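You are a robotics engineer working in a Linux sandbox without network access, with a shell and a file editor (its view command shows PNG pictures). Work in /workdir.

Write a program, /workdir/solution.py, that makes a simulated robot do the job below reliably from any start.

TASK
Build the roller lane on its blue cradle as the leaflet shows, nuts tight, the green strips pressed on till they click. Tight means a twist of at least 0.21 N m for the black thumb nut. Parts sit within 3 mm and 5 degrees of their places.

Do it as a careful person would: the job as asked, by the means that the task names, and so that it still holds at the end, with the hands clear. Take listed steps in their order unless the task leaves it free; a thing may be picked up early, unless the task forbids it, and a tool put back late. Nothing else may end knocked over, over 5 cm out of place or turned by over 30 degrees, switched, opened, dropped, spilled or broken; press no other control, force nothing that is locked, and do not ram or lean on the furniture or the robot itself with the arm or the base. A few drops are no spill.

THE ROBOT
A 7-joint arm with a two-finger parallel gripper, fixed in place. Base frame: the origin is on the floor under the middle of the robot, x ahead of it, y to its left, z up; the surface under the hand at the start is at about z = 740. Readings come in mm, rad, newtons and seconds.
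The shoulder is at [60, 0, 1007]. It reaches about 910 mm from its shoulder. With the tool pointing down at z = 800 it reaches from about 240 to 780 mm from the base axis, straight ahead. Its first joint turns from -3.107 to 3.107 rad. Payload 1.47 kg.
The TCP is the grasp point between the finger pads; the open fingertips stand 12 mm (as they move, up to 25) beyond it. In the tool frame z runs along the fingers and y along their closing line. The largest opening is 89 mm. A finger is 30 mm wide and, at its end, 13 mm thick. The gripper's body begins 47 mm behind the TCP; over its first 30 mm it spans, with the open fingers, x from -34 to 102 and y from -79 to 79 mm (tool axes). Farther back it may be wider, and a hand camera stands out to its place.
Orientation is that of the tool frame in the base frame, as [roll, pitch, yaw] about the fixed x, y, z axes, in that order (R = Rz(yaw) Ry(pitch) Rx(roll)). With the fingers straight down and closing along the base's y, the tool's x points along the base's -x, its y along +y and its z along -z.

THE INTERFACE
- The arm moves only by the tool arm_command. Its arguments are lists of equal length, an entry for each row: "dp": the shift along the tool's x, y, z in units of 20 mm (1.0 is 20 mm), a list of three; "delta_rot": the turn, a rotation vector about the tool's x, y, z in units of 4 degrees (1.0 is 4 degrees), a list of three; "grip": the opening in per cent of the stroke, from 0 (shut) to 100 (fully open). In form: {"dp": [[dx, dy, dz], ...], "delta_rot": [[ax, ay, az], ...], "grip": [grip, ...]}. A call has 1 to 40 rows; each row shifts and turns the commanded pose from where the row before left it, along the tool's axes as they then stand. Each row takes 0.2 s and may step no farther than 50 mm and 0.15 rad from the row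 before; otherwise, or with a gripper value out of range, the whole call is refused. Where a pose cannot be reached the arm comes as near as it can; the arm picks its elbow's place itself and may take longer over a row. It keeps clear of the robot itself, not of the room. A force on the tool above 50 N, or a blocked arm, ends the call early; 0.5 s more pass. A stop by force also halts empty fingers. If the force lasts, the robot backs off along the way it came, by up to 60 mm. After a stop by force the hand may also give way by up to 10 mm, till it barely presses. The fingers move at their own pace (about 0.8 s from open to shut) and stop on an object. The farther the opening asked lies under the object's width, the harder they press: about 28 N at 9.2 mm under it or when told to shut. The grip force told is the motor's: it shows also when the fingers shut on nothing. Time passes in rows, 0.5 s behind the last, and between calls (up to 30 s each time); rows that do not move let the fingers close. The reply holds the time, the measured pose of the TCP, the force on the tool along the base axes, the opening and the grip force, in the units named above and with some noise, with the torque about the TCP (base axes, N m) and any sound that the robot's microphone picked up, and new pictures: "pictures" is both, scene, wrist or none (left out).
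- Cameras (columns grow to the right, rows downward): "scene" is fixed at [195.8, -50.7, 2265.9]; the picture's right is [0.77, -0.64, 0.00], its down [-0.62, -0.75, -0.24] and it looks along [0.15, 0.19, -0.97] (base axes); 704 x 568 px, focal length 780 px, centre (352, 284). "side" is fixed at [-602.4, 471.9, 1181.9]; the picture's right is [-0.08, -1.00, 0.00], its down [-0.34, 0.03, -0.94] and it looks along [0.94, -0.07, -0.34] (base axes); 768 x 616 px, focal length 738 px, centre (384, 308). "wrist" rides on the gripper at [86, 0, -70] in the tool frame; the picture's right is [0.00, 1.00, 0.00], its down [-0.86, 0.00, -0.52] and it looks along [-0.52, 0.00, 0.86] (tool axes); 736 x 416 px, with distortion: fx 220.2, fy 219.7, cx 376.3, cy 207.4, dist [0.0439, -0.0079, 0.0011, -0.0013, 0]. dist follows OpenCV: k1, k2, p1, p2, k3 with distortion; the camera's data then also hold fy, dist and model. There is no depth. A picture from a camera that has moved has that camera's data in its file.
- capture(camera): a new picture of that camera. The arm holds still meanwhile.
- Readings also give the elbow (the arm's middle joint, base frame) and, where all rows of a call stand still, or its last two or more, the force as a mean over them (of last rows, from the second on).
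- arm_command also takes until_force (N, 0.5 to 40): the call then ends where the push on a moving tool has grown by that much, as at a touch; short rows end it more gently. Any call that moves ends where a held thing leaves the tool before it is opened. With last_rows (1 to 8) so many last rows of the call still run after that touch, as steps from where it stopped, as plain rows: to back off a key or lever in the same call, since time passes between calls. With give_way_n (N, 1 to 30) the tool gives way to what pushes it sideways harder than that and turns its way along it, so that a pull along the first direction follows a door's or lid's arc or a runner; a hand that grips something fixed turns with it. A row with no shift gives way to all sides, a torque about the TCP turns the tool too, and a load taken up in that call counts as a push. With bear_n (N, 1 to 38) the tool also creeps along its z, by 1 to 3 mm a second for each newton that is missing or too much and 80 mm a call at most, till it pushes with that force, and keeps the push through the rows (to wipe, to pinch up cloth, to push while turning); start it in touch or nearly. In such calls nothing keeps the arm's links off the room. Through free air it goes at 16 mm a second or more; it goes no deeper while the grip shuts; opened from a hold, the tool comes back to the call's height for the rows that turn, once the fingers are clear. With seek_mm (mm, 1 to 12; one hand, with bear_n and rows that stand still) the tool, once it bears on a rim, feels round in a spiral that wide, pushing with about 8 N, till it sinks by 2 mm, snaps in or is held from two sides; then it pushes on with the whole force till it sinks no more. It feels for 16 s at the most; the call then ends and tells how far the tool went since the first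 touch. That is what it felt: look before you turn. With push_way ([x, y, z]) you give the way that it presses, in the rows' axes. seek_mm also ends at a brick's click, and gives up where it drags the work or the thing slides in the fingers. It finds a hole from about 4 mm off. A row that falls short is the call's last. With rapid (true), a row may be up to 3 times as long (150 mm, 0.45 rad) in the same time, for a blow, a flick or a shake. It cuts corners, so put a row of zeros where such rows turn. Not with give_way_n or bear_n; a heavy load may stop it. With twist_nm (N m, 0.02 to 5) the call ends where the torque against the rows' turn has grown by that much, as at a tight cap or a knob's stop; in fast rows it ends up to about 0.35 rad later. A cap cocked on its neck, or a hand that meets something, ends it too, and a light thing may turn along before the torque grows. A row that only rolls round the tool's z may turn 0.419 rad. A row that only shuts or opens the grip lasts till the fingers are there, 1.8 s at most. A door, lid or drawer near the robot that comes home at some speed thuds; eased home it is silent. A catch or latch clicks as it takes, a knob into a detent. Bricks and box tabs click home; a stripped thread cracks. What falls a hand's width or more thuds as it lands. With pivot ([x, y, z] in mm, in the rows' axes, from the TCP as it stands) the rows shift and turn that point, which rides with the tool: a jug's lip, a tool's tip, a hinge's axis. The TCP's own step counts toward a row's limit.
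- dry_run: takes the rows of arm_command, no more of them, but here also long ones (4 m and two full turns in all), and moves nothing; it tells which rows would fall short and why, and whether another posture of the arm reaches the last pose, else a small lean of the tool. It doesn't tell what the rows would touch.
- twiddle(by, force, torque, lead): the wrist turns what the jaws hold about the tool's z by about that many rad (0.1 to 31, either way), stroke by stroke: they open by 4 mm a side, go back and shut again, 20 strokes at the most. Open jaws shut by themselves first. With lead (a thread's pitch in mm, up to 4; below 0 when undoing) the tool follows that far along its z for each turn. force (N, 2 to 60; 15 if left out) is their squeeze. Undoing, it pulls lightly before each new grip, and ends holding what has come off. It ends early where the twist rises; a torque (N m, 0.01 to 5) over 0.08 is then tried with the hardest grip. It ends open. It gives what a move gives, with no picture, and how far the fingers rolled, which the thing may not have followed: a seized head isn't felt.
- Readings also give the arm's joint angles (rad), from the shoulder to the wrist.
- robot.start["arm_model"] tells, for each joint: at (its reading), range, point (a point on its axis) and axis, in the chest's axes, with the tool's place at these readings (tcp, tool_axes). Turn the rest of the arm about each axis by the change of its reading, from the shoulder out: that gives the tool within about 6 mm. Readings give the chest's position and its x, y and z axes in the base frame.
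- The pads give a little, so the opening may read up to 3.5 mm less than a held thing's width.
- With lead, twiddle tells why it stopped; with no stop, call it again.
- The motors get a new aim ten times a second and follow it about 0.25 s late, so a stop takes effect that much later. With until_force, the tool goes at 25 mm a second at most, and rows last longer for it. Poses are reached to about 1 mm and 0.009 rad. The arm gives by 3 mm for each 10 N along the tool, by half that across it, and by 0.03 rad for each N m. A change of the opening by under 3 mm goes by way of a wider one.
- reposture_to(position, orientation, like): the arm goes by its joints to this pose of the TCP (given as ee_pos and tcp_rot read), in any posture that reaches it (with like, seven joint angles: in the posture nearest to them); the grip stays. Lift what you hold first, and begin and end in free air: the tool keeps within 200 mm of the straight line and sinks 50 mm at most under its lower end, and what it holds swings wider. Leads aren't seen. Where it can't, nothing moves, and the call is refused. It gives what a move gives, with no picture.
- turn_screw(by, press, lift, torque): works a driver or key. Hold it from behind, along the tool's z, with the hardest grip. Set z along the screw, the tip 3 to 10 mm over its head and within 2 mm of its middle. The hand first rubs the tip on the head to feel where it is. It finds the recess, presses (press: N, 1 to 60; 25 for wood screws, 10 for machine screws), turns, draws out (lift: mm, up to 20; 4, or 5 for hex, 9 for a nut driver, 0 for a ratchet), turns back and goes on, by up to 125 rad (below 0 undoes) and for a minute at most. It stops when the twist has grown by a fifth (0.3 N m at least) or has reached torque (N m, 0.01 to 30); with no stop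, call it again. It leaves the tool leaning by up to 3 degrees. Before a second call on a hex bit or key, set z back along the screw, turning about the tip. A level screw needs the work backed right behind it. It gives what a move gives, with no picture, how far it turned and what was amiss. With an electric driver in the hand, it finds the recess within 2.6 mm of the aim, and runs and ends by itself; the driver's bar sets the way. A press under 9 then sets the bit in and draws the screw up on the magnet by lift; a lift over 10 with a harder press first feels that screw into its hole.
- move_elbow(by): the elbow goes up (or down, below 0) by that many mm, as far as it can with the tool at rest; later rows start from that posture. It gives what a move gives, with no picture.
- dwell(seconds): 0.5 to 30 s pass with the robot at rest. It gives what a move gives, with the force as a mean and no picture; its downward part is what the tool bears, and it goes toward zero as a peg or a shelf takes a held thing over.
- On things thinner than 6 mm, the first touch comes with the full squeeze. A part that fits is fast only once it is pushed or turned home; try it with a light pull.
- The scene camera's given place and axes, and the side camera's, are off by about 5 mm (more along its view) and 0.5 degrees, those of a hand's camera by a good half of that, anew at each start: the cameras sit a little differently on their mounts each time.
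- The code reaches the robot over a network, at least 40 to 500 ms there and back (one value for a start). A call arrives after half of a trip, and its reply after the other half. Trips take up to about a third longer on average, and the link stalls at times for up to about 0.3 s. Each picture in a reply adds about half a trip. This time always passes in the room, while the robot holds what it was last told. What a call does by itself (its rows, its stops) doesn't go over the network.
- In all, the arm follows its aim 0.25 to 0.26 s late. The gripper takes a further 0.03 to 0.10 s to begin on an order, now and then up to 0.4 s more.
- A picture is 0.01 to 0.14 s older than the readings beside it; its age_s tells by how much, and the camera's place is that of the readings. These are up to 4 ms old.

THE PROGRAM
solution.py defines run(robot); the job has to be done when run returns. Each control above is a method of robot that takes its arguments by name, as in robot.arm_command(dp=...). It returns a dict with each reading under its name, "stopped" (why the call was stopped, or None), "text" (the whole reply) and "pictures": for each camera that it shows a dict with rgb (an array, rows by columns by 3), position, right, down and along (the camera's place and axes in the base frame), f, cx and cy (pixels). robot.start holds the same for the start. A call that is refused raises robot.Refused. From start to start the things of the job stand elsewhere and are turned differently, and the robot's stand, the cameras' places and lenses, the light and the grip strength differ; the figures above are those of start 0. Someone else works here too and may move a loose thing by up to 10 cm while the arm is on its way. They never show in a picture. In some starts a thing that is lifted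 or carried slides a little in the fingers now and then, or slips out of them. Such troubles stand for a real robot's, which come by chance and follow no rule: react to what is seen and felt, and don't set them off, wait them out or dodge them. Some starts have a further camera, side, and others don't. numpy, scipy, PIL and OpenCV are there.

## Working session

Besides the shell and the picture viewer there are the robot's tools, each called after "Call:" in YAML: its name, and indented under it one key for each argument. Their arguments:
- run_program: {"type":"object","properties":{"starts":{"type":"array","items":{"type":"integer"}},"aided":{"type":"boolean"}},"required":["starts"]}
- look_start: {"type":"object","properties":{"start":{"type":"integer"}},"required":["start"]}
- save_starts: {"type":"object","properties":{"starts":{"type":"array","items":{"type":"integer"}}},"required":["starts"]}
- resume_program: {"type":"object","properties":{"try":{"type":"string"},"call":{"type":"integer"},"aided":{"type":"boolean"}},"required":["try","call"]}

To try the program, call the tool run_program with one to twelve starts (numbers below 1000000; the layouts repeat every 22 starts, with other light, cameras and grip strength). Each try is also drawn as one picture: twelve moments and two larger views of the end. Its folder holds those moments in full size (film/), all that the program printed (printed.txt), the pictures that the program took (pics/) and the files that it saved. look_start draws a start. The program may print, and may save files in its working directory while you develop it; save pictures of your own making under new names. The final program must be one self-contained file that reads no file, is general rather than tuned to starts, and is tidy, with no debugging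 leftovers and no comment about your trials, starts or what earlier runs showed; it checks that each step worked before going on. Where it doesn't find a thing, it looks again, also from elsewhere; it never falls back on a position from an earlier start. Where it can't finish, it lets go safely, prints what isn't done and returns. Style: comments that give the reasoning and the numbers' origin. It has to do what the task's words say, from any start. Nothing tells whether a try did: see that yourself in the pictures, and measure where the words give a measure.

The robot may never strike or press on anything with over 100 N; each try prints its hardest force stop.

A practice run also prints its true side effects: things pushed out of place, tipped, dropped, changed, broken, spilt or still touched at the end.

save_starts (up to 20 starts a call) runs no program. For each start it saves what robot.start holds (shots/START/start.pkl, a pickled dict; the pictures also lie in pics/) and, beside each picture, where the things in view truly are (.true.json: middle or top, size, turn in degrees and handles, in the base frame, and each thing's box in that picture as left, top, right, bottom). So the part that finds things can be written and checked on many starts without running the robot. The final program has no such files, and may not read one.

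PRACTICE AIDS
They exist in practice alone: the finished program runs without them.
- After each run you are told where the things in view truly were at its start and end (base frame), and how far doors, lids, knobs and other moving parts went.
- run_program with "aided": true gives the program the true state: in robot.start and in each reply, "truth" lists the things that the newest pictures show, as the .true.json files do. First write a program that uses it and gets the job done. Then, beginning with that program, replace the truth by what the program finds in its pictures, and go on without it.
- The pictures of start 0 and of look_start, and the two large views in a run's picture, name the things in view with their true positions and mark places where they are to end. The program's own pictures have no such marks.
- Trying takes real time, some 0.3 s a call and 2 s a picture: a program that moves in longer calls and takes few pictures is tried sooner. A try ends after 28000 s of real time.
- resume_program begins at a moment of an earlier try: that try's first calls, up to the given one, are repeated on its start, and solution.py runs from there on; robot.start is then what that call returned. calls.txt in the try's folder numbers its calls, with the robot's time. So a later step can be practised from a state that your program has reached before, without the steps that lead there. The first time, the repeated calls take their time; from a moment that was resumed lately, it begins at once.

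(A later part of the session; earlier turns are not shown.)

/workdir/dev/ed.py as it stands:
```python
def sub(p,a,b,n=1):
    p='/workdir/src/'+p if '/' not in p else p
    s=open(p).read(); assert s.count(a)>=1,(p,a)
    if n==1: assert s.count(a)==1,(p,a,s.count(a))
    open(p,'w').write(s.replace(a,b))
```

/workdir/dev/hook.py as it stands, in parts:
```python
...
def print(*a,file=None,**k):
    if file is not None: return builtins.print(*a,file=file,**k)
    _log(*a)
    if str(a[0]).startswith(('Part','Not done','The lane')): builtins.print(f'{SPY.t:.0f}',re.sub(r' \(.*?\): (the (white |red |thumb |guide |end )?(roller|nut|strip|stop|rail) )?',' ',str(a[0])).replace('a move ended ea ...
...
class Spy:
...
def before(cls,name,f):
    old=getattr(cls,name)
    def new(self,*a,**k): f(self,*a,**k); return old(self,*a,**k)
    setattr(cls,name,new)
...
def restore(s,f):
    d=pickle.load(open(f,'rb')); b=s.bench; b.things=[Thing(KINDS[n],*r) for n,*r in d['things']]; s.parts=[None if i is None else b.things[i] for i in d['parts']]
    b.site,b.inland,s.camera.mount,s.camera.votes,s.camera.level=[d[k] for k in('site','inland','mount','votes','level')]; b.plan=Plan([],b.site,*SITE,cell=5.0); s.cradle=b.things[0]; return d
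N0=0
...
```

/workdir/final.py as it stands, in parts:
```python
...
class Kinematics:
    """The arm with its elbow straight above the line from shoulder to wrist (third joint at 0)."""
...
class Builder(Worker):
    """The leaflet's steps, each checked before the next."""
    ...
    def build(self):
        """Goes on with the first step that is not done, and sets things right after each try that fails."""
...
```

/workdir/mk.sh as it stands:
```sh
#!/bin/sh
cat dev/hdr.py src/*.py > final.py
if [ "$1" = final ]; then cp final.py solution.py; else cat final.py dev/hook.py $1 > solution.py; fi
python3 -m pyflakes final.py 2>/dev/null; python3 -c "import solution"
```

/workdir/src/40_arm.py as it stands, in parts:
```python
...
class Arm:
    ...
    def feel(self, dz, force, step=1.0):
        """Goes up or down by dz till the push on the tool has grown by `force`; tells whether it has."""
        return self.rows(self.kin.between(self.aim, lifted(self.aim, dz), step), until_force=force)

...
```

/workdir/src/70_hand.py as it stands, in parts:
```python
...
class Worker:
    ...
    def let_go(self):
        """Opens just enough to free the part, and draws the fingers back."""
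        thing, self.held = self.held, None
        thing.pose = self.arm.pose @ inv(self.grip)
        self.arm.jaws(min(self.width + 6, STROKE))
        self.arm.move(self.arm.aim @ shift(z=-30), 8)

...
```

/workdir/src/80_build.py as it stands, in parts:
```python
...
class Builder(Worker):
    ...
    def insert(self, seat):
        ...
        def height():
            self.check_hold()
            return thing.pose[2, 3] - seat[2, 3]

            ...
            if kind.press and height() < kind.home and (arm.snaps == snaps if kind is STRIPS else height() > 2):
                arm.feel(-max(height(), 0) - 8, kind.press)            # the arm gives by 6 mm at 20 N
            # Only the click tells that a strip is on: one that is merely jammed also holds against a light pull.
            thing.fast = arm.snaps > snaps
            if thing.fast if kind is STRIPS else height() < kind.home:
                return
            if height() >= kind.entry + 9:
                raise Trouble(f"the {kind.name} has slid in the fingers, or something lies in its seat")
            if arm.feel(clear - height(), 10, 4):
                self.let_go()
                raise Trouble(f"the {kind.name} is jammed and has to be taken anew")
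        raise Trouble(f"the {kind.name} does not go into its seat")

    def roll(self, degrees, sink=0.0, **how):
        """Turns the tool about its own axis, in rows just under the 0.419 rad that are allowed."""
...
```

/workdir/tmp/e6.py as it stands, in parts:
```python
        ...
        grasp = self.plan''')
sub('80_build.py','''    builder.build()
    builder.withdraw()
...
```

```bash
cd /workdir; cat src/40_arm.py; ls runs/034_start318; grep -n -i 'strip' runs/034_start318/log.txt | tail -30 | cut -c1-250
```

```text
# ---------------------------------------------------------------- the arm

STROKE = 89.0
CAMERA_AT, CAMERA_SLANT = np.array([86.0, 0.0, -70.0]), 31         # in the tool frame, from the task


class Trouble(Exception):
    """A step did not work out.  It can be tried again after a new look."""


def tip_depth(width):
    """How far the fingertips stand beyond the TCP: they swing on 52.6 mm links, deepest at 20 mm."""
    return 25.2 - 52.6 + np.sqrt(52.6 ** 2 - ((width - 20) / 2) ** 2)


@functools.lru_cache(maxsize=None)
def hand(width):
    """The gripper at that opening: fingers, knuckles, tails and links, then its body and the camera.

    The tails make up the 79 mm to each side that the task gives for the open fingers."""
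    h, t = width / 2, tip_depth(width)
    return Shape(boxes=mirrored([(-15, 15, h, h + 13, t - 42, t), (-16, 16, h, h + 22, t - 52, t - 34),
                                 (-9, 9, h, h + 35, t - 72, t - 41), (-16, 16, 0.7 * h, 0.6 * h + 36, -60, t - 50)])
                 + [(-38, 38, -56, 56, -220, -47), (38, 106, -30, 30, -130, -54)])


@functools.lru_cache(maxsize=None)
def jaw_space(width):
    """The space between the pads, which they sweep as they shut."""
    return Shape(boxes=[(-15, 15, -width / 2, width / 2, tip_depth(width) - 40, tip_depth(width))])


@functools.lru_cache(maxsize=None)
def fingers(width):
    """Points on the last 40 mm of the fingers."""
    skin = hand(width).skin
    return skin[skin[:, 2] > tip_depth(width) - 40]


def hand_down(p, facing, lean=0.0):
    """The tool at p with its fingers down and its camera looking toward `facing` (degrees).

    A lean above 0 tips the fingers toward the camera's side, so that the camera looks more steeply down."""
    return frame(p) @ spin(2, facing) @ spin(1, 180 + lean)


def pose_of(reply):
    return frame(reply["ee_pos"], Rotation.from_euler("xyz", reply["tcp_rot"]).as_matrix())


def wrapped(degrees):
    return (degrees + 180) % 360 - 180


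class Kinematics:
    """The arm with its elbow straight above the line from shoulder to wrist (third joint at 0)."""

    def __init__(self, start):
        model, chest = start["arm_model"], np.array(start["chest position"])
        self.at, self.limits = np.array(model["at"]), np.array(model["range"])
        self.points, self.axes = np.array(model["point"]) + chest, unit(model["axis"])
        self.tool = frame(np.array(model["tcp"]) + chest,
                          Rotation.from_matrix(np.array(model["tool_axes"]).T).as_matrix())
        self.shoulder, self.wrist = self.points[0], apply(inv(self.tool), self.points[5])

    def bearing(self, p):
        return heading(p - self.shoulder)

    def roll(self, T):
        """About where the last joint stands at that pose (degrees): 0 when the camera faces the robot."""
        return wrapped(self.bearing(T[:3, 3]) - heading(T[:3, 1]) - 90)

    def forward(self, q):
        T, points, axes = np.eye(4), [], []
        turns = Rotation.from_rotvec(self.axes * (q - self.at)[:, None]).as_matrix()
        for point, axis, R in zip(self.points, self.axes, turns):
            points.append(apply(T, point))
            axes.append(T[:3, :3] @ axis)
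            T = T @ frame(point - R @ point, R)
        return T @ self.tool, np.array(points), np.array(axes)

    def solve(self, T):
        """Joint angles for a tool pose, or None near a joint's limit or full stretch."""
        # The sixth joint circles the tool's axis, and by the arm model gets 648 mm from the shoulder at most.
        x, y, z = apply(inv(T), self.shoulder)
        if np.hypot(np.hypot(x, y) - np.hypot(*self.wrist[:2]), z - self.wrist[2]) > 646:
            return None
        if np.linalg.norm((apply(T, (0, 0, -150)) - self.shoulder)[:2]) < 200:     # too near the robot's own body
            return None
        q = np.array([np.radians(self.bearing(T[:3, 3])), 0.3, 0, 1.8, 0, 1.0, np.radians(self.roll(T))])
        free = [0, 1, 3, 4, 5, 6]
        for _ in range(20):
            now, points, axes = self.forward(q)
            turn = Rotation.from_matrix(T[:3, :3] @ now[:3, :3].T).as_rotvec()
            error = np.r_[T[:3, 3] - now[:3, 3], 300 * turn]                   # a rad counts as 300 mm
            if np.linalg.norm(error) < 0.5:
                inside = (q > self.limits[:, 0] + 0.08).all() and (q < self.limits[:, 1] - 0.08).all()
                return q if inside else None
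            J = np.vstack([np.cross(axes, now[:3, 3] - points).T, 300 * axes.T])[:, free]
            d = np.linalg.solve(J.T @ J + 30 * np.eye(6), J.T @ error)
            q[free] += d / max(1.0, np.abs(d).max() / 0.4)
        return None

    def reaches(self, T, bend=-np.pi):
        """Whether the arm gets there with turning room left in its last joint, and its sixth bent by over `bend`.

        To bend the wrist backward, the arm swings its elbow round, unless it is well stretched and goes straight."""
        q = self.solve(T) if abs(self.roll(T)) < 135 else None
        if q is None or q[5] <= bend:
            return False
        forward, sideways = np.sin(q[5]) * np.cos(q[4]), np.sin(q[5]) * np.sin(q[4])
        return forward > -0.1 or abs(sideways) < 0.15 and q[3] < 2.5

    def between(self, A, B, step, turn=7.0, roll=None):
        """Poses on the straight way from A to B, turning the way round that the last joint allows."""
        sweep = wrapped(self.bearing(B[:3, 3]) - self.bearing(A[:3, 3]))
        yaw = sweep - self.roll(B) + (self.roll(A) if roll is None else roll + wrapped(self.roll(A) - roll))
        tilt = Rotation.from_matrix((inv(A) @ spin(2, -yaw) @ B)[:3, :3]).as_rotvec()
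        n = int(max(distance(A, B) / step, (abs(yaw) + np.degrees(np.linalg.norm(tilt))) / turn)) + 1
        return [frame(A[:3, 3] + t * (B[:3, 3] - A[:3, 3]),
                      spin(2, t * yaw)[:3, :3] @ A[:3, :3] @ Rotation.from_rotvec(t * tilt).as_matrix())
                for t in np.arange(1, n + 1) / n]


class Arm:
    """Moves in the base frame.  Rows count from the commanded pose, so that is tracked as `aim`."""

    def __init__(self, robot):
        self.robot, self.kin, self.snaps = robot, Kinematics(robot.start), 0
        self.note(robot.start)
        self.aim, self.opening = self.pose, self.width

    def note(self, reply):
        self.reply, self.pose, self.width = reply, pose_of(reply), reply["width"]
        self.roll = np.degrees(reply["joint angles"][6])
        self.snaps += "snap" in str(reply.get("heard"))

    def rows(self, poses, **how):
        """Runs through the poses, one a row; tells whether the robot ended the move early."""
        for i in range(0, len(poses), 40):
            part = poses[i:i + 40]
            steps = [inv(A) @ B for A, B in zip([self.aim] + part, part)]
            self.note(self.robot.arm_command(
                dp=[(D[:3, 3] / 20).tolist() for D in steps],
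                delta_rot=[(Rotation.from_matrix(D[:3, :3]).as_rotvec(degrees=True) / 4).tolist() for D in steps],
                grip=[100 * min(self.opening / STROKE, 1)] * len(steps), **how))
            if self.reply["stopped"] or distance(self.pose, part[-1]) > 12:
                # The aim is now where the tool got to.  On a straight way down, its line is known exactly.
                straight = "until_force" in how and angle_between(self.aim, part[-1]) < 0.1
                way = unit(part[-1][:3, 3] - self.aim[:3, 3])
                along = way * (way @ (self.pose[:3, 3] - self.aim[:3, 3]))
                self.aim = frame(along) @ self.aim if straight else self.pose
                return True
            self.aim = part[-1]
        return False

    def move(self, T, step=40.0):
        """A move through free air, of `step` mm in each 0.2 s."""
        if self.rows(self.kin.between(self.aim, T, step, roll=self.roll)):
            self.back_off(f"a move ended early ({self.reply['stopped'] or 'it fell short'})")

    def lower(self, depth):
        """Goes down where nothing should be in the way, ready to stop if something is."""
        end = self.aim[2, 3] - depth
        if depth > 0.5 and self.feel(-depth, 6, 2.5) and self.pose[2, 3] > end + 2.5:
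            self.back_off("the hand met something on its way down")

    def back_off(self, why):
        """Straight up is the one way that drags nothing along."""
        self.rows(self.kin.between(self.aim, lifted(self.aim, 40), 10))
        raise Trouble(why)

    def settle(self, T, step=15.0):
        """Goes to T.  A move lands up to 1 mm off, which the readings show, so it then makes up for that."""
        self.move(T, step)
        for _ in range(3):
            miss = (T[:3, 3] - self.pose[:3, 3]) * (1, 1, 0)
            if np.linalg.norm(miss) < 0.45:
                break
            self.move(frame(0.7 * miss) @ self.aim)

    def feel(self, dz, force, step=1.0):
        """Goes up or down by dz till the push on the tool has grown by `force`; tells whether it has."""
        return self.rows(self.kin.between(self.aim, lifted(self.aim, dz), step), until_force=force)

    def seek(self, reach):
        """Feels round for a hole under the held part, and pushes it in as far as it goes."""
        self.note(self.robot.arm_command(dp=[[0, 0, 0]] * 3, delta_rot=[[0, 0, 0]] * 3, grip=[0] * 3, bear_n=8,
                                         seek_mm=reach, push_way=(-UP @ self.aim[:3, :3]).tolist()))
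        self.aim = self.pose

    def wipe(self, way, force):
        """Moves by `way` while bearing down with that force."""
        self.rows([self.aim] * 3 + self.kin.between(self.aim, frame(way) @ self.aim, 7), bear_n=force)
        self.aim = self.pose

    def jaws(self, opening):
        self.opening = opening
        self.rows([self.aim])

    def repose(self, T):
        """Takes the plain posture at T, which also makes the aim exactly known again."""
        like = self.kin.solve(T)
        if like is not None:
            with contextlib.suppress(self.robot.Refused):
                self.note(self.robot.reposture_to(
                    position=T[:3, 3].tolist(), like=like.tolist(),
                    orientation=Rotation.from_matrix(T[:3, :3]).as_euler("xyz").tolist()))
                self.aim = T
cal.pkl
calls.txt
film
film.png
log.txt
meta.pkl
moves.txt
pics
printed.txt
solution.py
state_122.pkl
state_159.pkl
state_238.pkl
state_27.pkl
state_312.pkl
state_388.pkl
state_462.pkl
state_498.pkl
state_532.pkl
state_567.pkl
state_600.pkl
state_634.pkl
state_668.pkl
state_708.pkl
state_751.pkl
state_786.pkl
state_822.pkl
state_870.pkl
state_909.pkl
state_939.pkl
6:       guide strip [343.8 232.5  -0.2] y92.0 p-0.0 r-3.7
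7:       guide strip [528.8  66.6  -0.5] y74.6 p-0.0 r0.0
271:1381 #822 p161 ==== STEP 15 guide strip
281:1396 #834 p167 PICK guide strip [343.8 232.5  -0.2] y92.0 p-0.0 r-3.7
282:1409 #842 p170   measure 3 guide strip [342.7 232.6  -0.3] y92.1 p-0.1 r0.1 m0.99 moved 1.2 
283:1415 #846 p171   follow 1 guide strip [342.7 232.5  -0.2] y92.1 p-0.1 r0.1 m0.99 moved 0.2 
284:1415 #846 p171   measure 4 guide strip [342.7 232.7  -0.2] y92.1 p-0.1 r0.1 m0.99 moved 0.1 
290:1451 #870 p175   measure 3 guide strip [-5.4 45.9 44.1] y179.8 p0.2 r2.1 m0.90 moved 0.7 
291:1451 #870 p175 ==== STEP 16 guide strip
292:1451 #870 p175 PICK guide strip [528.8  66.6  -0.5] y74.6 p-0.0 r0.0
293:1461 #878 p178   measure 3 guide strip [528.5  67.   -0.4] y74.5 p-0.1 r0.1 m0.98 moved 0.5 
294:1466 #882 p179   follow 1 guide strip [528.3  66.8  -0.4] y74.6 p-0.1 r0.1 m0.99 moved 0.4 
295:1466 #882 p179   measure 4 guide strip [528.4  67.   -0.5] y74.6 p-0.1 r0.1 m0.98 moved 0.2 
303:Part 16 (guide strip): the guide strip is jammed and has to be taken anew.
305:1508 #909 p183 ==== STEP 16 guide strip
306:1508 #909 p183 PICK guide strip [ -5.2 -53.5  44.8] y179.7 p-0.0 r0.1
307:1517 #917 p186   measure 3 guide strip [ -6.1 -54.7  43.9] y179.9 p0.2 r1.2 m0.92 moved 1.8 
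308:1517 #917 p186   plan guide strip [ 0.  0. 34.] dir [-0.0, 0.0, -1.0] 26 cost 3.5 roll -70 0.6s
309:1522 #920 p187   follow 1 guide strip [ -5.5 -54.8  43.9] y179.8 p0.3 r1.2 m0.99 moved 0.6 
310:1522 #920 p187   measure 4 guide strip [ -6.  -54.7  43.8] y179.8 p0.3 r1.0 m0.95 moved 0.1 
317:1550 #939 p191   measure 3 guide strip [ -5.9 -55.1  44. ] y179.9 p0.2 r2.3 m0.92 moved 1.2 
```

```bash
cd /workdir; cat runs/03[0-4]_*/moves.txt | grep -o "'heard: [^']*'" | sort | uniq -c; echo; grep -H "heard: pop" runs/0[23]*/moves.txt | cut -c1-200; echo; grep -H "heard: snap" runs/03[0-4]_*/moves.txt | awk '{print $4, $5, $6}' | sort | uniq -c; cat dev/ed.py; cat dev/hdr.py
```

```text
      1 'heard: pop'
    106 'heard: snap'
      1 'heard: thud'
      1 'heard: thud, thud'

runs/034_start318/moves.txt:1528.8 #924 arm_ n=5 {'until_force': 9} p=[286.1, 84.2, 837.9] F=[0.0, 0.2, -0.2] M=[0.02, -0.03, -0.02] w=10.0 q3=-0.11 q7=-1.17 ['heard: pop']

    105 n=34 {'until_force': 10}
      1 n=6 {'until_force': 10}
def sub(p,a,b,n=1):
    p='/workdir/src/'+p if '/' not in p else p
    s=open(p).read(); assert s.count(a)>=1,(p,a)
    if n==1: assert s.count(a)==1,(p,a,s.count(a))
    open(p,'w').write(s.replace(a,b))
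"""Builds the roller lane on its cradle as the leaflet shows: rails, thumb nuts, rollers, guide strips, end stop.

Every thing is modelled as a few boxes and cylinders.  It is found by its colour in views of the hand camera, and
then measured by fitting the model's edges to views from several sides.  Each part is measured anew just before it
is taken, lowered into its seat by feel, and looked at there before the next one is fetched.  A try that fails
raises Trouble: the hand is emptied, whatever has moved or fallen is sought again, and the step starts afresh.
"""
import collections
import contextlib
import dataclasses
import functools
import itertools

import cv2
import numpy as np
from numpy.linalg import inv
from scipy.ndimage import binary_fill_holes, gaussian_filter1d
from scipy.spatial import cKDTree
from scipy.spatial.transform import Rotation
```

```bash
cd /workdir; cat > tmp/e1.py <<'EOF'
exec(open('dev/ed.py').read())
sub('80_build.py', '''            if arm.feel(clear - height(), 10, 4):
                self.let_go()
''', '''            if arm.feel(clear - height(), 10, 4):
                thing.fast = arm.snaps > snaps         # a strip that is pressed on askew clicks as the hand eases off
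                if thing.fast:
                    return
                self.let_go()
''')
sub('40_arm.py', '''        self.snaps += "snap" in str(reply.get("heard"))
''', '''        heard = str(reply.get("heard"))
        self.snaps += heard.count("snap") - heard.count("pop")         # a strip snaps on, and pops as it comes off
''')
EOF
python3 tmp/e1.py; awk 'length>120{print FILENAME": "FNR}' src/*.py; cat dev/hook.py; ls dev tmp | head -80
```

```text
# ======== development hook (not part of the final program)
import pickle, sys, time, traceback, re
np.set_printoptions(suppress=True, precision=1, linewidth=200)
import builtins
LOG=[]
def _log(*a,**k):
    if not LOG: LOG.append(open('log.txt','w'))
    builtins.print(*a,file=LOG[0],flush=True)
def print(*a,file=None,**k):
    if file is not None: return builtins.print(*a,file=file,**k)
    _log(*a)
    if str(a[0]).startswith(('Part','Not done','The lane')): builtins.print(f'{SPY.t:.0f}',re.sub(r' \(.*?\): (the (white |red |thumb |guide |end )?(roller|nut|strip|stop|rail) )?',' ',str(a[0])).replace('a move ended early (stopped in row','row')[:60],flush=True)
SKIP=('t','ee_pos','tcp_rot','contact_force','torque','width','gripper_force','joint angles','elbow','chest position','chest axes',"joints allow a turn about the tool's z of",'mean force','truth')
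class Spy:
    def __init__(s,robot): s.r=robot; s.start=robot.start; s.Refused=robot.Refused; s.log=open('moves.txt','w'); s.n=0; s.t=0; s.truth=[]; s.pics=0; s.last=robot.start; s.meta=[]
    def __getattr__(s,name):
        f=getattr(s.r,name)
        def call(**kw):
            s.n+=1
            try: r=f(**kw)
            except s.Refused as e:
                print(f'{s.t:.0f} #{s.n} REFUSED {name} {e}'); raise
            s.t=r.get('t',s.t)
            if name=='capture':
                s.pics+=1; s.truth=r.get('truth',[])
                s.meta.append(dict(n=s.n,p=s.last['ee_pos'],R=pose_of(s.last)[:3,:3],w=s.last['width'],pic={k:v for k,v in r['pictures']['wrist'].items() if k!='rgb'},truth=s.truth))
                pickle.dump(s.meta,open('meta.pkl','wb'))
                print(f'{s.t:.1f} #{s.n} capture {s.pics}',file=s.log,flush=True); return r
            s.last=r
            extra=[l[:110] for l in r['text'].split('\n') if l.split(':')[0] not in SKIP]
            o={k:v for k,v in kw.items() if k not in('dp','delta_rot','grip','position','orientation','like')}
            line=f"{s.t:.1f} #{s.n} {name[:4]} n={len(kw.get('dp',[]))} {o or ''} p={r['ee_pos']} F={r['contact_force']} M={r['torque']} w={r['width']} q3={r['joint angles'][2]:.2f} q7={r['joint angles'][6]:.2f} {extra or ''}"
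            print(line,file=s.log,flush=True)
            if (r['stopped'] and not o) or 'heard' in r or name=='twiddle': print('     ',line)
            return r
        return call
OFF={'cradle':shift(x=37,z=17.5),'rail':shift(y=-8,z=17),'guide strip':shift(z=11),'end stop':spin(2,90)@shift(z=33),'thumb nut':shift(z=22)}
def vs_truth(kind,T):
    X=T@OFF.get(kind.name,np.eye(4)); c=[t for t in SPY.truth if kind.name.split()[-1] in t['name']]
    if not c: return ''
    t=min(c,key=lambda t:np.linalg.norm(t['centre']-X[:3,3])); e=X[:3,:3].T@(X[:3,3]-t['centre'])
    return f" err{e} yaw {(heading(X[:3,0])-t['yaw']+90)%180-90:.1f} tilt {t['tilt']} " if np.linalg.norm(e)<40 else ' no truth'
def rel(T):
    D=inv(B.bench.site)@T; return f"{D[:3,3]} y{heading(D[:3,0]):.1f} p{np.degrees(np.arcsin(np.clip(D[2,0],-1,1))):.1f} r{np.degrees(np.arcsin(np.clip(D[2,1],-1,1))):.1f}"
def say(*a): _log(f'{SPY.t:.0f} #{SPY.n} p{SPY.pics}',*a)
def after(cls,name,f):
    old=getattr(cls,name)
    def new(self,*a,**k):
        t=time.process_time(); r=old(self,*a,**k); f(self,r,time.process_time()-t,*a,**k); return r
    setattr(cls,name,new)
def before(cls,name,f):
    old=getattr(cls,name)
    def new(self,*a,**k): f(self,*a,**k); return old(self,*a,**k)
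    setattr(cls,name,new)
def _m(tag):
    def f(self,r,dt,thing,views,*a,**k):
        if thing in self.things: say('  '+tag,len(views),thing.kind.name,rel(r[0]),f'm{r[1]:.2f} moved {distance(thing.pose,r[0]):.1f}',vs_truth(thing.kind,r[0]))
    return f
after(Bench,'measure',_m('measure')); after(Bench,'follow',_m('follow'))
after(Bench,'match',lambda s,r,dt,t,v: t.kind is CRADLES and say(f'  cradle match {r[0]:.2f} share {r[1]:.2f}'))
after(Arm,'seek',lambda s,r,dt,*a: say('  seek',rel(s.pose@inv(B.grip)),s.reply['stopped'][:50] if s.reply['stopped'] else None))
KINDS={k.name:k for k in SOUGHT+[CRADLES,HOLDERS]}
def dump(s,step):
    say(f'==== STEP {step+1}',STEPS[step][0].name)
    b=s.bench; pickle.dump(dict(things=[(t.kind.name,t.pose,t.fitted,t.put_by,t.fast) for t in b.things],parts=[b.things.index(t) if t else None for t in s.parts],site=b.site,inland=b.inland,mount=s.camera.mount,votes=s.camera.votes,level=s.camera.level,model=SPY.start['arm_model'],step=step,aim=s.arm.aim),open(f'state_{SPY.n+N0}.pkl','wb'))
def restore(s,f):
    d=pickle.load(open(f,'rb')); b=s.bench; b.things=[Thing(KINDS[n],*r) for n,*r in d['things']]; s.parts=[None if i is None else b.things[i] for i in d['parts']]
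    b.site,b.inland,s.camera.mount,s.camera.votes,s.camera.level=[d[k] for k in('site','inland','mount','votes','level')]; b.plan=Plan([],b.site,*SITE,cell=5.0); s.cradle=b.things[0]; return d
N0=0
before(Builder,'install',dump)
after(Bench,'guesses',lambda s,r,dt,k,plan,anywhere,hints=(): anywhere and say('  guesses',k.name,[(round(q,2),rel(t.pose)) for q,t in r[:3]]))
before(Worker,'unwind',lambda s: max(np.abs(s.arm.reply['joint angles'])[[2,4]])>1.3 and say('UNWIND',s.arm.reply['joint angles']))
def _d(self,r,dt,plan,kinds=None,anywhere=False,hints=()):
    say('discover',len(plan.views),anywhere,f'{dt:.0f}s missing',{k.name:self.missing(k) for k in SOUGHT if self.missing(k)})
    for t in self.things:
        if not hasattr(t,'told'): t.told=1; print('      ',t.kind.name,rel(t.pose))
after(Bench,'discover',_d)
after(Bench,'recheck',lambda s,r,dt,*a: r and say('GONE',[(t.kind.name,rel(t.pose)) for t in r]))
after(Worker,'survey',lambda s,r,dt: (say('mount',s.camera.mount[:3],np.degrees(s.camera.mount[3:]).round(2).tolist(),s.camera.tint.round(2).tolist()),pickle.dump(dict(mount=s.camera.mount,votes=s.camera.votes,cradle=s.cradle.pose),open('cal.pkl','wb'))))
def _p(s,r,dt,thing,goals,*a):
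    if r is None: (dt>2 or sys._getframe(2).f_code.co_name=='approach') and say('  plan',thing.kind.name,'None',f'{dt:.1f}s')
    else:
        D=inv(thing.pose)@r.tool
        if (dt>2 or r.cost>2) and sys._getframe(2).f_code.co_name=='approach': say('  plan',thing.kind.name,D[:3,3],'dir',D[:3,2].round(2).tolist(),r.opening,f'cost {r.cost:.1f}',f'roll {s.kin.roll(r.tool):.0f} {dt:.1f}s')
after(Worker,'plan',_p)
before(Worker,'pick',lambda s,t,g,*a: say('PICK',t.kind.name,rel(t.pose)))
before(Worker,'drag',lambda s,t: say('DRAG',t.kind.name,rel(t.pose)))
after(Arm,'wipe',lambda s,r,dt,way,f: say('  wipe',way@B.bench.site[:3,:3],rel(s.pose),s.reply['contact_force'],s.reply['stopped']))
before(Worker,'put_down',lambda s,g: say('PUT DOWN',rel(g)))
before(Worker,'search',lambda s,near=None: say('SEARCH',near))
_sl=slide_in_fingers
def slide_in_fingers(shape,T,pads,view):
    r=_sl(shape,T,pads,view); say('  slide',r[:3,3],f'{np.degrees(np.arcsin(r[0,2])):.0f} deg','planned',vs_truth(B.held.kind,T)); return r
def _f(s,r,dt,dz,force,step=1):
    if B.held is not None: say('  feel',r,rel(s.pose@inv(B.grip)),'F',s.reply['contact_force'],'M',s.reply['torque'])
    elif r: say('  feel empty stopped',rel(s.pose))
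after(Arm,'feel',_f)
after(Builder,'roll',lambda s,r,dt,*a,**k: r and say('  roll stopped',rel(s.arm.pose),s.arm.reply['torque']))
_init=Builder.__init__
def _i(self,robot):
    global B; B=self; _init(self,robot)
Builder.__init__=_i
_run=run
def run(robot):
    global SPY; SPY=Spy(robot); t=time.time()
    try: _run(SPY)
    except Exception: traceback.print_exc(file=sys.stdout)
    say('END cpu',round(time.process_time()),'real',round(time.time()-t))
import sys
dev:
arm1.py
base0.py
chaos.py
col.py
ed.py
hdr.py
hm.py
hook.py
kin0.py
lib.py
m1.py
m2.py
m3.py
meas.py
model0.py
n1.py
n10.py
n11.py
n12.py
n13.py
n14.py
n15.py
n16.py
n17.py
n18.py
n19.py
n2.py
n20.py
n21.py
n22.py
n23.py
n24.py
n3.py
n30.py
n31.py
n32.py
n33.py
n34.py
n35.py
n36.py
n4.py
n40.py
n41.py
n42.py
n43.py
n44.py
n48.py
n5.py
n6.py
n7.py
n8.py
n9.py
ortho.py
p1.py
p2.py
p3.py
p4.py
reach.py
scen.py
t2.py
t3.py
t4.py
v1.py
v2.py
v3.py
v4.py
v5.py
v6.py
x1.py
x2.py
x3.py
x4.py
x5.py

tmp:
a.png
a1.png
a10.png
a11.png
```

```bash
cd /workdir; cat dev/n48.py; echo ----; cat dev/n44.py; echo ----; sed -n 868,873p runs/034_start318/calls.txt | cut -c1-200; cat res.sh
```

```text
# finder regression: the first three views after each loss of a part
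import re,os
exec(open('dev/lib.py').read())
KIND=sys.argv[1:]
for d in sorted(glob.glob(os.environ.get("RUNS","runs/02[367]*"))):
    L=open(d+'/log.txt').read().replace('np.float64','').split('\n'); r=None; seen=set()
    for i,l in enumerate(L):
        m=re.match(r'\d+ #(\d+) p\d+ ==== STEP',l)
        if m: state=int(m[1])
        m=re.match(r'\d+ #\d+ p\d+ PICK (.*?) \[(.*?)\]',l)
        if m: pick=(m[1],np.array(m[2].split(),float))
        m=re.match(r'\d+ #\d+ p(\d+) SEARCH \[(.*?)\]',l)
        if m and pick[0].split()[-1] in KIND and 'under the hand' not in ' '.join(L[i:i+12]):
            g=next((x for x in L[i:i+8] if 'guesses '+pick[0] in x),None)
            if not g: continue
            p0,p1=int(m[1]),int(re.search(r' p(\d+)',g)[1])
            r=r or Run(d[5:]); w=r.builder(state); b=w.bench; kind=KINDS[pick[0]]
            if not b.loose(kind): continue
            b.things.remove(min(b.loose(kind),key=lambda t:np.linalg.norm((inv(b.site)@t.pose)[:3,3]-pick[1])))
            V=[r.view(k) for k in range(p0+1,p1+1)]
            G=b.guesses(kind,b.plan_of(V,np.array(m[2].split(),float)),True)
            old=re.findall(r"\(\(([\d.]+)\), '\[(.*?)\]",g)
            print(d[-3:],p0,pick[0][:7],'old',[(float(q),np.array(p.split(),float).round().astype(int).tolist()) for q,p in old[:2]],'new',[(round(float(q),2),(inv(b.site)@t.pose)[:3,3].round().astype(int).tolist()) for q,t in G[:2]],flush=True)
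----
exec(open('dev/lib.py').read())
import re
def rel(b,T):
    D=inv(b.site)@T; return f"{D[:3,3].round(0)} x{D[:3,0].round(2)} roll {D[2,1]:.2f} mid {apply(T,RAIL.middle).round(0)}"
def calls(R): return sorted(int(f.split('_')[-1][:-4]) for f in glob.glob(R.d+'/state*'))
R=Run('026_start236'); w=R.builder(calls(R)[-1]); b=w.bench
L=open(R.d+'/log.txt').read().split('\n')
k0=[int(re.search(r' p(\d+)',l).group(1)) for l in L if 'CHAOS' in l][-1]
print([l for l in L if 'CHAOS' in l][-1]); print([re.sub('np.float64','',l)[:130] for l in L if 'guesses' in l][2:6])
for ks in (range(k0+1,k0+4),range(len(R.meta)-8,len(R.meta))):
  V=[R.view(k) for k in ks]; plan=b.plan_of(V,apply(b.site,(0,100,0)))
  taken=[(t.kind.shape,t.pose) for t in b.things if t.kind.shape.colour=='pale']
  for rest,h in RAILS.rests:
    for s,T in plan.candidates(RAIL,rest,h,180,2,taken,False):
        for S in (T,T@RAILS.twin):
            P,a=b.measure(Thing(RAILS,S),V); print(h,round(s,2),rel(b,S)[:32],'->',rel(b,P),round(a,2))
V=[R.view(k) for k in range(k0+1,k0+4)]
g=b.guesses(RAILS,b.plan_of(V,apply(b.site,(0,100,0))),True)[0][1]
cv2.imwrite('tmp/a.png',np.hstack([draw(v,[(RAIL,g.pose)])[:,130:630] for v in V]))
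----
868 1448.9 s capture
869 1450.7 s arm_command
870 1450.8 s capture
871 1452.2 s arm_command
872 1455.5 s arm_command
873 1455.7 s capture
#!/bin/sh
# res.sh TRY CALL NSTEPS [python lines run before going on]
cat > tmp/x.py <<F

class Done(Exception): pass
def run(robot):
    global SPY,B,N0
    SPY=Spy(robot); N0=$2
    b=B=Builder(SPY); d=restore(b,'/workdir/runs/$1/state_$2.pkl'); arm=b.arm; bench=b.bench
    b.kin=arm.kin=Kinematics(dict(robot.start,arm_model=d['model'],**{'chest position':[0,0,1006.9]})) if 'arm_model' not in robot.start else b.kin
    pickle.dump(dict(mount=b.camera.mount,votes=b.camera.votes),open('cal.pkl','wb'))
    arm.repose()
    def stop(s,step):
        if step>=d['step']+$3: raise Done
    before(Builder,'install',stop)
    try:
        ${4:-pass}
        b.build()
    except Done: builtins.print('done')
    except Exception: traceback.print_exc(file=sys.stdout)
F
./mk.sh tmp/x.py
```

```bash
cd /workdir; cat > tmp/x.py <<'F'

class Done(Exception): pass
def run(robot):
    global SPY,B,N0
    SPY=Spy(robot); N0=869
    b=B=Builder(SPY); d=restore(b,'/workdir/runs/034_start318/state_870.pkl'); arm=b.arm; bench=b.bench
    b.kin=arm.kin=Kinematics(dict(robot.start,arm_model=d['model'],**{'chest position':[0,0,1006.9]})) if 'arm_model' not in robot.start else b.kin
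    arm.aim=d['aim']; arm.opening=16
    def stop(s,step):
        if step>=d['step']+1: raise Done
    before(Builder,'install',stop)
    try:
        b.build()
    except Done: builtins.print('done')
    except Exception: traceback.print_exc(file=sys.stdout)
F
./mk.sh tmp/x.py
```

```text
(no output)
```

Call:
resume_program:
  try: "034_start318"
  call: 869

```text
start 318: the program ran to its end; ended at 1744 s after 163 calls; force stops 0; side effects: none; picture: runs/035_start318/film.png
truly, at the start (base frame, mm): blue lane cradle middle [340.0, 43.0, 757.0], turned -90.0 degrees; slotted rail middle [494.0, 89.0, 757.0], turned -91.0 degrees; slotted rail middle [569.0, 80.0, 757.0], turned -90.0 degrees; white roller middle [333.0, 352.0, 762.0], turned 0.0 degrees; white roller middle [457.0, 405.0, 760.0], turned -100.0 degrees; white roller middle [477.0, 306.0, 762.0], turned 0.0 degrees; white roller middle [241.0, 287.0, 751.0], turned -76.0 degrees; red brake roller middle [333.0, 398.0, 762.0], turned 0.0 degrees; white roller middle [324.0, 537.0, 751.0], turned 146.0 degrees; white roller middle [467.0, 542.0, 751.0], turned 123.0 degrees; red brake roller middle [396.0, 243.0, 751.0], turned -158.0 degrees; yellow end stop middle [521.0, -144.0, 782.0], turned -114.0 degrees; green guide strip middle [409.0, -452.0, 751.0], turned -15.0 degrees; green guide strip middle [574.0, -265.0, 751.0], turned -178.0 degrees; black thumb nut middle [252.0, -233.0, 762.0], turned 162.0 degrees; black thumb nut middle [367.0, -331.0, 762.0], turned 39.0 degrees
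truly, at the end (base frame, mm): blue lane cradle middle [336.0, 43.0, 757.0], turned -92.0 degrees; slotted rail middle [409.0, 77.0, 773.0], turned -92.0 degrees; slotted rail middle [266.0, 83.0, 773.0], turned 88.0 degrees; white roller middle [341.0, 220.0, 777.0], turned -2.0 degrees; white roller middle [338.0, -17.0, 787.0], turned -179.0 degrees; white roller middle [341.0, 180.0, 777.0], turned -2.0 degrees; white roller middle [339.0, 101.0, 777.0], turned 178.0 degrees; red brake roller middle [336.0, -54.0, 787.0], turned 4.0 degrees; white roller middle [340.0, 140.0, 777.0], turned -2.0 degrees; white roller middle [336.0, 20.0, 777.0], turned -2.0 degrees; red brake roller middle [340.0, 60.0, 784.0], turned 178.0 degrees; yellow end stop middle [521.0, -144.0, 782.0], turned -114.0 degrees; green guide strip middle [287.0, 82.0, 795.0], turned 88.0 degrees; green guide strip middle [387.0, 83.0, 807.0], turned -90.0 degrees; black thumb nut middle [255.0, -17.0, 781.0], turned -161.0 degrees; black thumb nut middle [416.0, 203.0, 772.0], turned 104.0 degrees
1661 Part 16 does not go into its seat.
done
```

View /workdir/runs/035_start318/film.png

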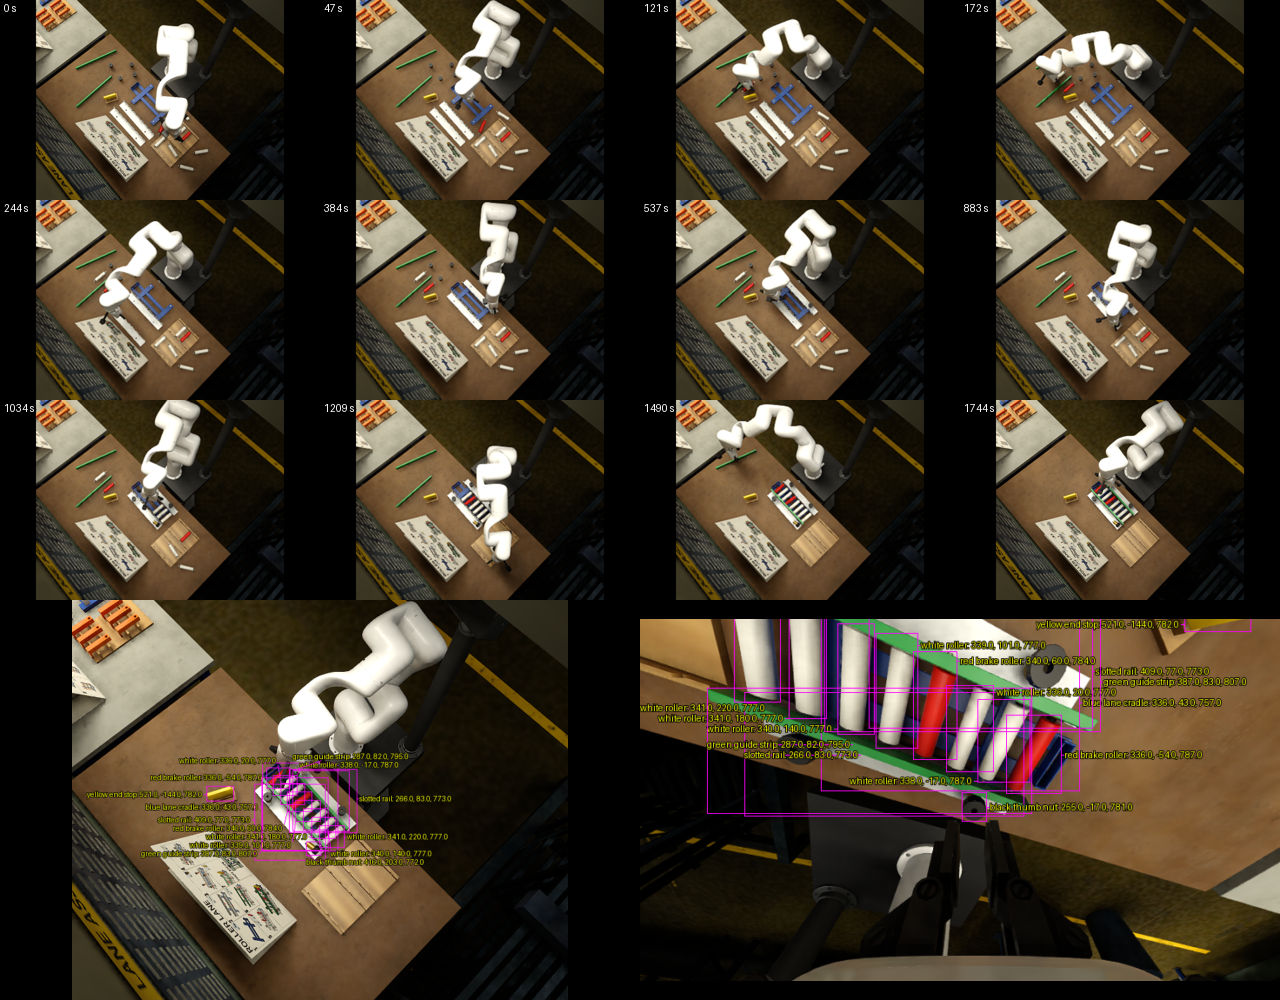

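```bash
cd /workdir; cut -c1-200 runs/035_start318/log.txt | head -70; ls runs/035_start318/pics | head; diff <(head -869 runs/034_start318/calls.txt) <(head -869 runs/035_start318/calls.txt) | head -10
```

```text
0 #0 p0 ==== STEP 16 guide strip
0 #0 p0 PICK guide strip [528.8  66.6  -0.5] y74.6 p-0.0 r0.0
1485 #8 p2   measure 2 guide strip [528.5  66.9  -0.3] y74.6 p-0.1 r0.1 m0.98 moved 0.4 
1490 #12 p3   follow 1 guide strip [528.2  66.9  -0.3] y74.5 p-0.1 r0.1 m0.99 moved 0.3 
1490 #12 p3   measure 3 guide strip [528.2  66.7  -0.5] y74.5 p-0.1 r0.2 m0.99 moved 0.5 
1499 #19 p3   feel False [528.6  66.7  19.4] y74.7 p-0.3 r0.0 F [-0.9, 0.4, -0.8] M [0.01, 0.03, 0.0]
1509 #23 p3   feel False [ -4.6 -53.9  69.8] y179.7 p0.2 r0.1 F [0.9, -0.3, -0.6] M [0.01, 0.01, -0.04]
1509 #24 p4   cradle match 0.17 share 0.12
1517 #29 p4   feel True [ -4.6 -53.2  50.3] y179.6 p-0.1 r0.1 F [0.3, -0.4, -0.5] M [0.0, -0.01, -0.02]
1518 #30 p4   feel False [ -6.2 -52.7  67.7] y179.6 p-0.0 r0.1 F [0.1, -1.0, -0.4] M [-0.02, 0.0, 0.02]
1527 #35 p4   feel True [ -5.7 -54.1  50.3] y179.6 p-0.1 r0.1 F [-0.3, 0.1, 0.0] M [-0.21, 0.0, 0.0]
1528 #36 p4   feel False [ -5.7 -53.5  66.5] y179.6 p-0.0 r0.1 F [0.8, -0.4, 0.0] M [0.0, -0.01, -0.03]
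1536 #41 p4   feel True [ -5.6 -52.9  50.2] y179.6 p-0.1 r0.1 F [-0.3, -0.7, -0.1] M [-0.03, 0.01, -0.01]
1538 #42 p4   feel False [ -5.5 -52.   66.7] y179.6 p-0.0 r0.1 F [0.5, -0.2, -0.9] M [0.0, -0.02, -0.02]
1544 #45 p4   feel True [ -8.2 -54.   50.2] y179.6 p-0.1 r0.1 F [0.0, -0.1, -0.5] M [-0.02, -0.03, 0.01]
1546 #46 p4   feel False [ -8.1 -53.3  65.7] y179.6 p-0.0 r0.1 F [0.3, 0.2, -0.9] M [0.0, 0.01, 0.02]
1554 #51 p4   feel True [ -3.2 -53.5  50.1] y179.6 p-0.1 r0.1 F [0.1, 0.0, 0.1] M [0.01, -0.01, -0.01]
1556 #52 p4   feel False [ -3.4 -53.6  66.3] y179.6 p-0.0 r0.1 F [-0.2, -0.2, -0.7] M [-0.03, 0.01, 0.01]
1564 #57 p4   feel True [ -4.7 -55.   50.3] y179.6 p-0.0 r0.1 F [1.0, 0.3, 0.8] M [0.11, -0.01, -0.04]
1565 #58 p4   feel False [ -5.8 -55.6  66.8] y179.6 p-0.0 r0.1 F [-0.5, 0.1, -0.4] M [0.0, -0.03, -0.02]
1574 #63 p4   feel True [ -6.1 -51.7  50.5] y179.7 p-0.0 r0.1 F [0.1, -1.0, 1.5] M [-0.27, 0.04, -0.09]
1575 #64 p4   feel False [ -5.9 -51.7  66.2] y179.6 p-0.0 r0.1 F [-0.8, 0.6, -0.2] M [0.04, 0.04, -0.02]
1582 #67 p4   feel True [ -8.3 -54.8  50.3] y179.6 p-0.0 r0.1 F [0.0, 0.3, 0.8] M [0.09, -0.03, -0.02]
1583 #68 p4   feel False [ -8.  -54.1  65.4] y179.6 p-0.0 r0.1 F [0.9, -0.6, -0.7] M [0.04, 0.03, 0.02]
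1590 #71 p4   feel True [ -9.8 -52.4  50.3] y179.6 p-0.0 r0.1 F [0.2, 0.0, 0.3] M [0.05, 0.0, 0.01]
1591 #72 p4   feel False [ -8.6 -53.5  64.5] y179.6 p-0.0 r0.1 F [0.9, -0.1, -0.4] M [0.02, 0.02, -0.01]
1598 #76 p4   feel True [ -2.5 -54.4  50.2] y179.6 p-0.0 r0.1 F [0.3, 0.3, 1.3] M [-0.15, 0.05, -0.01]
1600 #77 p4   feel False [ -1.3 -54.7  67.1] y179.6 p-0.0 r0.1 F [0.6, -0.1, -0.6] M [0.03, 0.02, 0.02]
1606 #79 p4   feel True [ -2.5 -51.1  50.1] y179.6 p-0.0 r0.1 F [-0.4, -0.1, 0.5] M [-0.06, 0.0, 0.02]
1607 #80 p4   feel False [ -0.7 -51.7  66.1] y179.6 p-0.0 r0.1 F [0.2, -0.9, -0.3] M [0.0, 0.01, 0.01]
1616 #85 p4   feel True [-11.8 -53.2  50. ] y179.6 p-0.0 r0.1 F [-0.2, -0.6, -0.1] M [0.03, -0.03, 0.0]
1617 #86 p4   feel False [-12.4 -53.2  66.9] y179.6 p-0.0 r0.1 F [-0.9, 0.1, -0.2] M [0.05, 0.02, 0.01]
1626 #91 p4   feel True [ -0.4 -52.7  49.8] y179.6 p-0.0 r0.1 F [-0.3, -0.1, 0.7] M [0.18, -0.03, 0.01]
1627 #92 p4   feel False [ -0.5 -53.6  66.9] y179.6 p-0.0 r0.1 F [0.1, -2.0, 0.7] M [0.02, 0.0, -0.02]
1634 #94 p4   feel True [ -7.7 -55.4  50. ] y179.6 p-0.0 r0.1 F [-0.3, 0.9, -0.2] M [-0.19, 0.0, -0.02]
1635 #95 p4   feel False [ -6.5 -55.4  65.7] y179.6 p-0.0 r0.1 F [0.2, 0.5, -0.5] M [0.03, -0.04, -0.01]
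1641 #98 p4   feel True [ -9.1 -50.5  50. ] y179.6 p-0.0 r0.1 F [-0.4, -0.3, -0.7] M [-0.04, -0.02, -0.01]
1643 #99 p4   feel False [ -9.4 -51.1  66.7] y179.6 p-0.0 r0.1 F [0.8, 0.4, -0.2] M [0.01, -0.02, 0.0]
1650 #102 p4   feel True [ -2.3 -55.9  50.2] y179.6 p-0.0 r0.1 F [0.7, -0.1, 0.3] M [0.13, -0.05, 0.0]
1651 #103 p4   feel False [ -3.  -55.2  66.6] y179.6 p-0.0 r0.1 F [0.3, 0.5, 0.0] M [0.01, -0.04, 0.05]
1660 #108 p4   feel True [ -1.6 -50.4  50.1] y179.6 p-0.0 r0.1 F [-0.5, -0.4, 2.1] M [0.3, -0.01, 0.07]
1661 #109 p4   feel False [ -1.6 -52.4  66.3] y179.6 p-0.0 r0.1 F [-0.3, 0.6, -0.2] M [-0.02, -0.03, 0.0]
Part 16 (guide strip): the guide strip does not go into its seat.
1661 #109 p4 PUT DOWN [528.2  66.7  -0.5] y74.5 p-0.1 r0.2
1674 #113 p4   feel False [528.7  67.2  22.9] y74.5 p-0.0 r-0.0 F [0.1, 0.8, -1.0] M [0.0, 0.0, 0.02]
1679 #117 p5   feel True [528.1  66.2  -0.7] y74.5 p-0.0 r-0.0 F [0.1, 0.4, 1.6] M [0.03, -0.18, 0.06]
1690 #126 p8   follow 3 cradle [-2.6 -4.  -0. ] y-2.2 p-0.0 r-0.1 m0.47 moved 2.9 
1690 #126 p8 ==== STEP 16 guide strip
1690 #126 p8 PICK guide strip [528.2  66.7  -0.5] y74.5 p-0.1 r0.2
1701 #134 p11   measure 3 guide strip [527.3  66.7  -0.6] y74.4 p-0.1 r0.1 m0.98 moved 0.9 
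1706 #138 p12   follow 1 guide strip [527.2  67.   -0.5] y74.4 p-0.1 r0.1 m0.99 moved 0.3 
1706 #138 p12   measure 4 guide strip [527.2  66.7  -0.6] y74.4 p-0.1 r0.1 m0.98 moved 0.1 
1715 #145 p12   feel False [528.3  66.2  18.7] y74.2 p0.1 r0.0 F [-0.1, -0.3, -0.8] M [0.02, -0.04, 0.01]
1724 #149 p12   feel False [ -4.6 -54.8  70.7] y177.7 p-0.0 r0.4 F [0.5, 0.4, -0.9] M [-0.02, 0.02, -0.01]
1724 #150 p13   cradle match 0.40 share 0.17
      1733.6 #155 arm_ n=34 {'until_force': 10} p=[287.1, 81.7, 818.5] F=[2.0, -2.0, -0.2] M=[0.05, -0.05, 0.0] w=10.0 q3=0.60 q7=-1.54 ['heard: snap', 'stopped in row 24: the force on the tool change
1734 #155 p13   feel True [ -3.2 -53.7  44. ] y177.7 p0.1 r0.3 F [2.0, -2.0, -0.2] M [0.05, -0.05, 0.0]
1743 #163 p16   measure 3 guide strip [ -4.9 -55.   44.1] y177.8 p0.2 r2.0 m0.93 moved 1.1 
1044_wrist.json
1044_wrist.png
1052_wrist.json
1052_wrist.png
1054_wrist.json
1054_wrist.png
1056_wrist.json
1056_wrist.png
1059_wrist.json
1059_wrist.png
4,869c4,869
< 4 13.8 s capture
< 5 18.9 s reposture_to
< 6 22.1 s arm_command
< 7 22.2 s capture
< 8 24.8 s arm_command
< 9 24.9 s capture
< 10 28.3 s arm_command
< 11 28.5 s capture
< 12 31.3 s arm_command
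```

```bash
cd /workdir; ls runs/035_start318/film; ls runs/035_start318/pics | grep png | sort -n | head -20 | tr '\n' ' '; sed -n '2,6p;868,869p' runs/034_start318/calls.txt; echo; sed -n '2,6p;868,869p' runs/035_start318/calls.txt; python3 - <<'E'
import cv2,glob,numpy as np
f=sorted(glob.glob('runs/035_start318/pics/*_wrist.png'),key=lambda p:int(p.split('/')[-1].split('_')[0]))
print(f[:6])
g=sorted(glob.glob('runs/034_start318/pics/*_wrist.png'),key=lambda p:int(p.split('/')[-1].split('_')[0]))
print(len(g),g[179:182])
fl=sorted(glob.glob('runs/035_start318/film/*'))
print(fl)
E
```

```text
00_0s.png
01_47s.png
02_121s.png
03_172s.png
04_244s.png
05_384s.png
06_537s.png
07_883s.png
08_1034s.png
09_1209s.png
10_1490s.png
11_1744s.png
932_wrist.png 934_wrist.png 940_wrist.png 952_wrist.png 1044_wrist.png 1052_wrist.png 1054_wrist.png 1056_wrist.png 1059_wrist.png 1061_wrist.png 1063_wrist.png 1068_wrist.png 1080_wrist.png 1089_wrist.png 1091_wrist.png 1093_wrist.png 2 3.9 s arm_command
3 13.7 s arm_command
4 13.8 s capture
5 18.9 s reposture_to
6 22.1 s arm_command
868 1448.9 s capture
869 1450.7 s arm_command

2 3.9 s arm_command
3 13.7 s arm_command
4 13.7 s capture
5 18.8 s reposture_to
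6 21.3 s arm_command
868 1470.7 s capture
869 1473.1 s arm_command
['runs/035_start318/pics/932_wrist.png', 'runs/035_start318/pics/934_wrist.png', 'runs/035_start318/pics/940_wrist.png', 'runs/035_start318/pics/952_wrist.png', 'runs/035_start318/pics/1044_wrist.png', 'runs/035_start318/pics/1052_wrist.png']
200 ['runs/034_start318/pics/940_wrist.png', 'runs/034_start318/pics/952_wrist.png', 'runs/034_start318/pics/963_wrist.png']
['runs/035_start318/film/00_0s.png', 'runs/035_start318/film/01_47s.png', 'runs/035_start318/film/02_121s.png', 'runs/035_start318/film/03_172s.png', 'runs/035_start318/film/04_244s.png', 'runs/035_start318/film/05_384s.png', 'runs/035_start318/film/06_537s.png', 'runs/035_start318/film/07_883s.png', 'runs/035_start318/film/08_1034s.png', 'runs/035_start318/film/09_1209s.png', 'runs/035_start318/film/10_1490s.png', 'runs/035_start318/film/11_1744s.png']
```

```bash
cd /workdir; python3 - <<'E'
import cv2,numpy as np
a=cv2.imread('runs/034_start318/pics/952_wrist.png'); b=cv2.imread('runs/035_start318/pics/952_wrist.png')
cv2.imwrite('tmp/a.png',np.hstack([a,b]))
E
```

```text
(no output)
```

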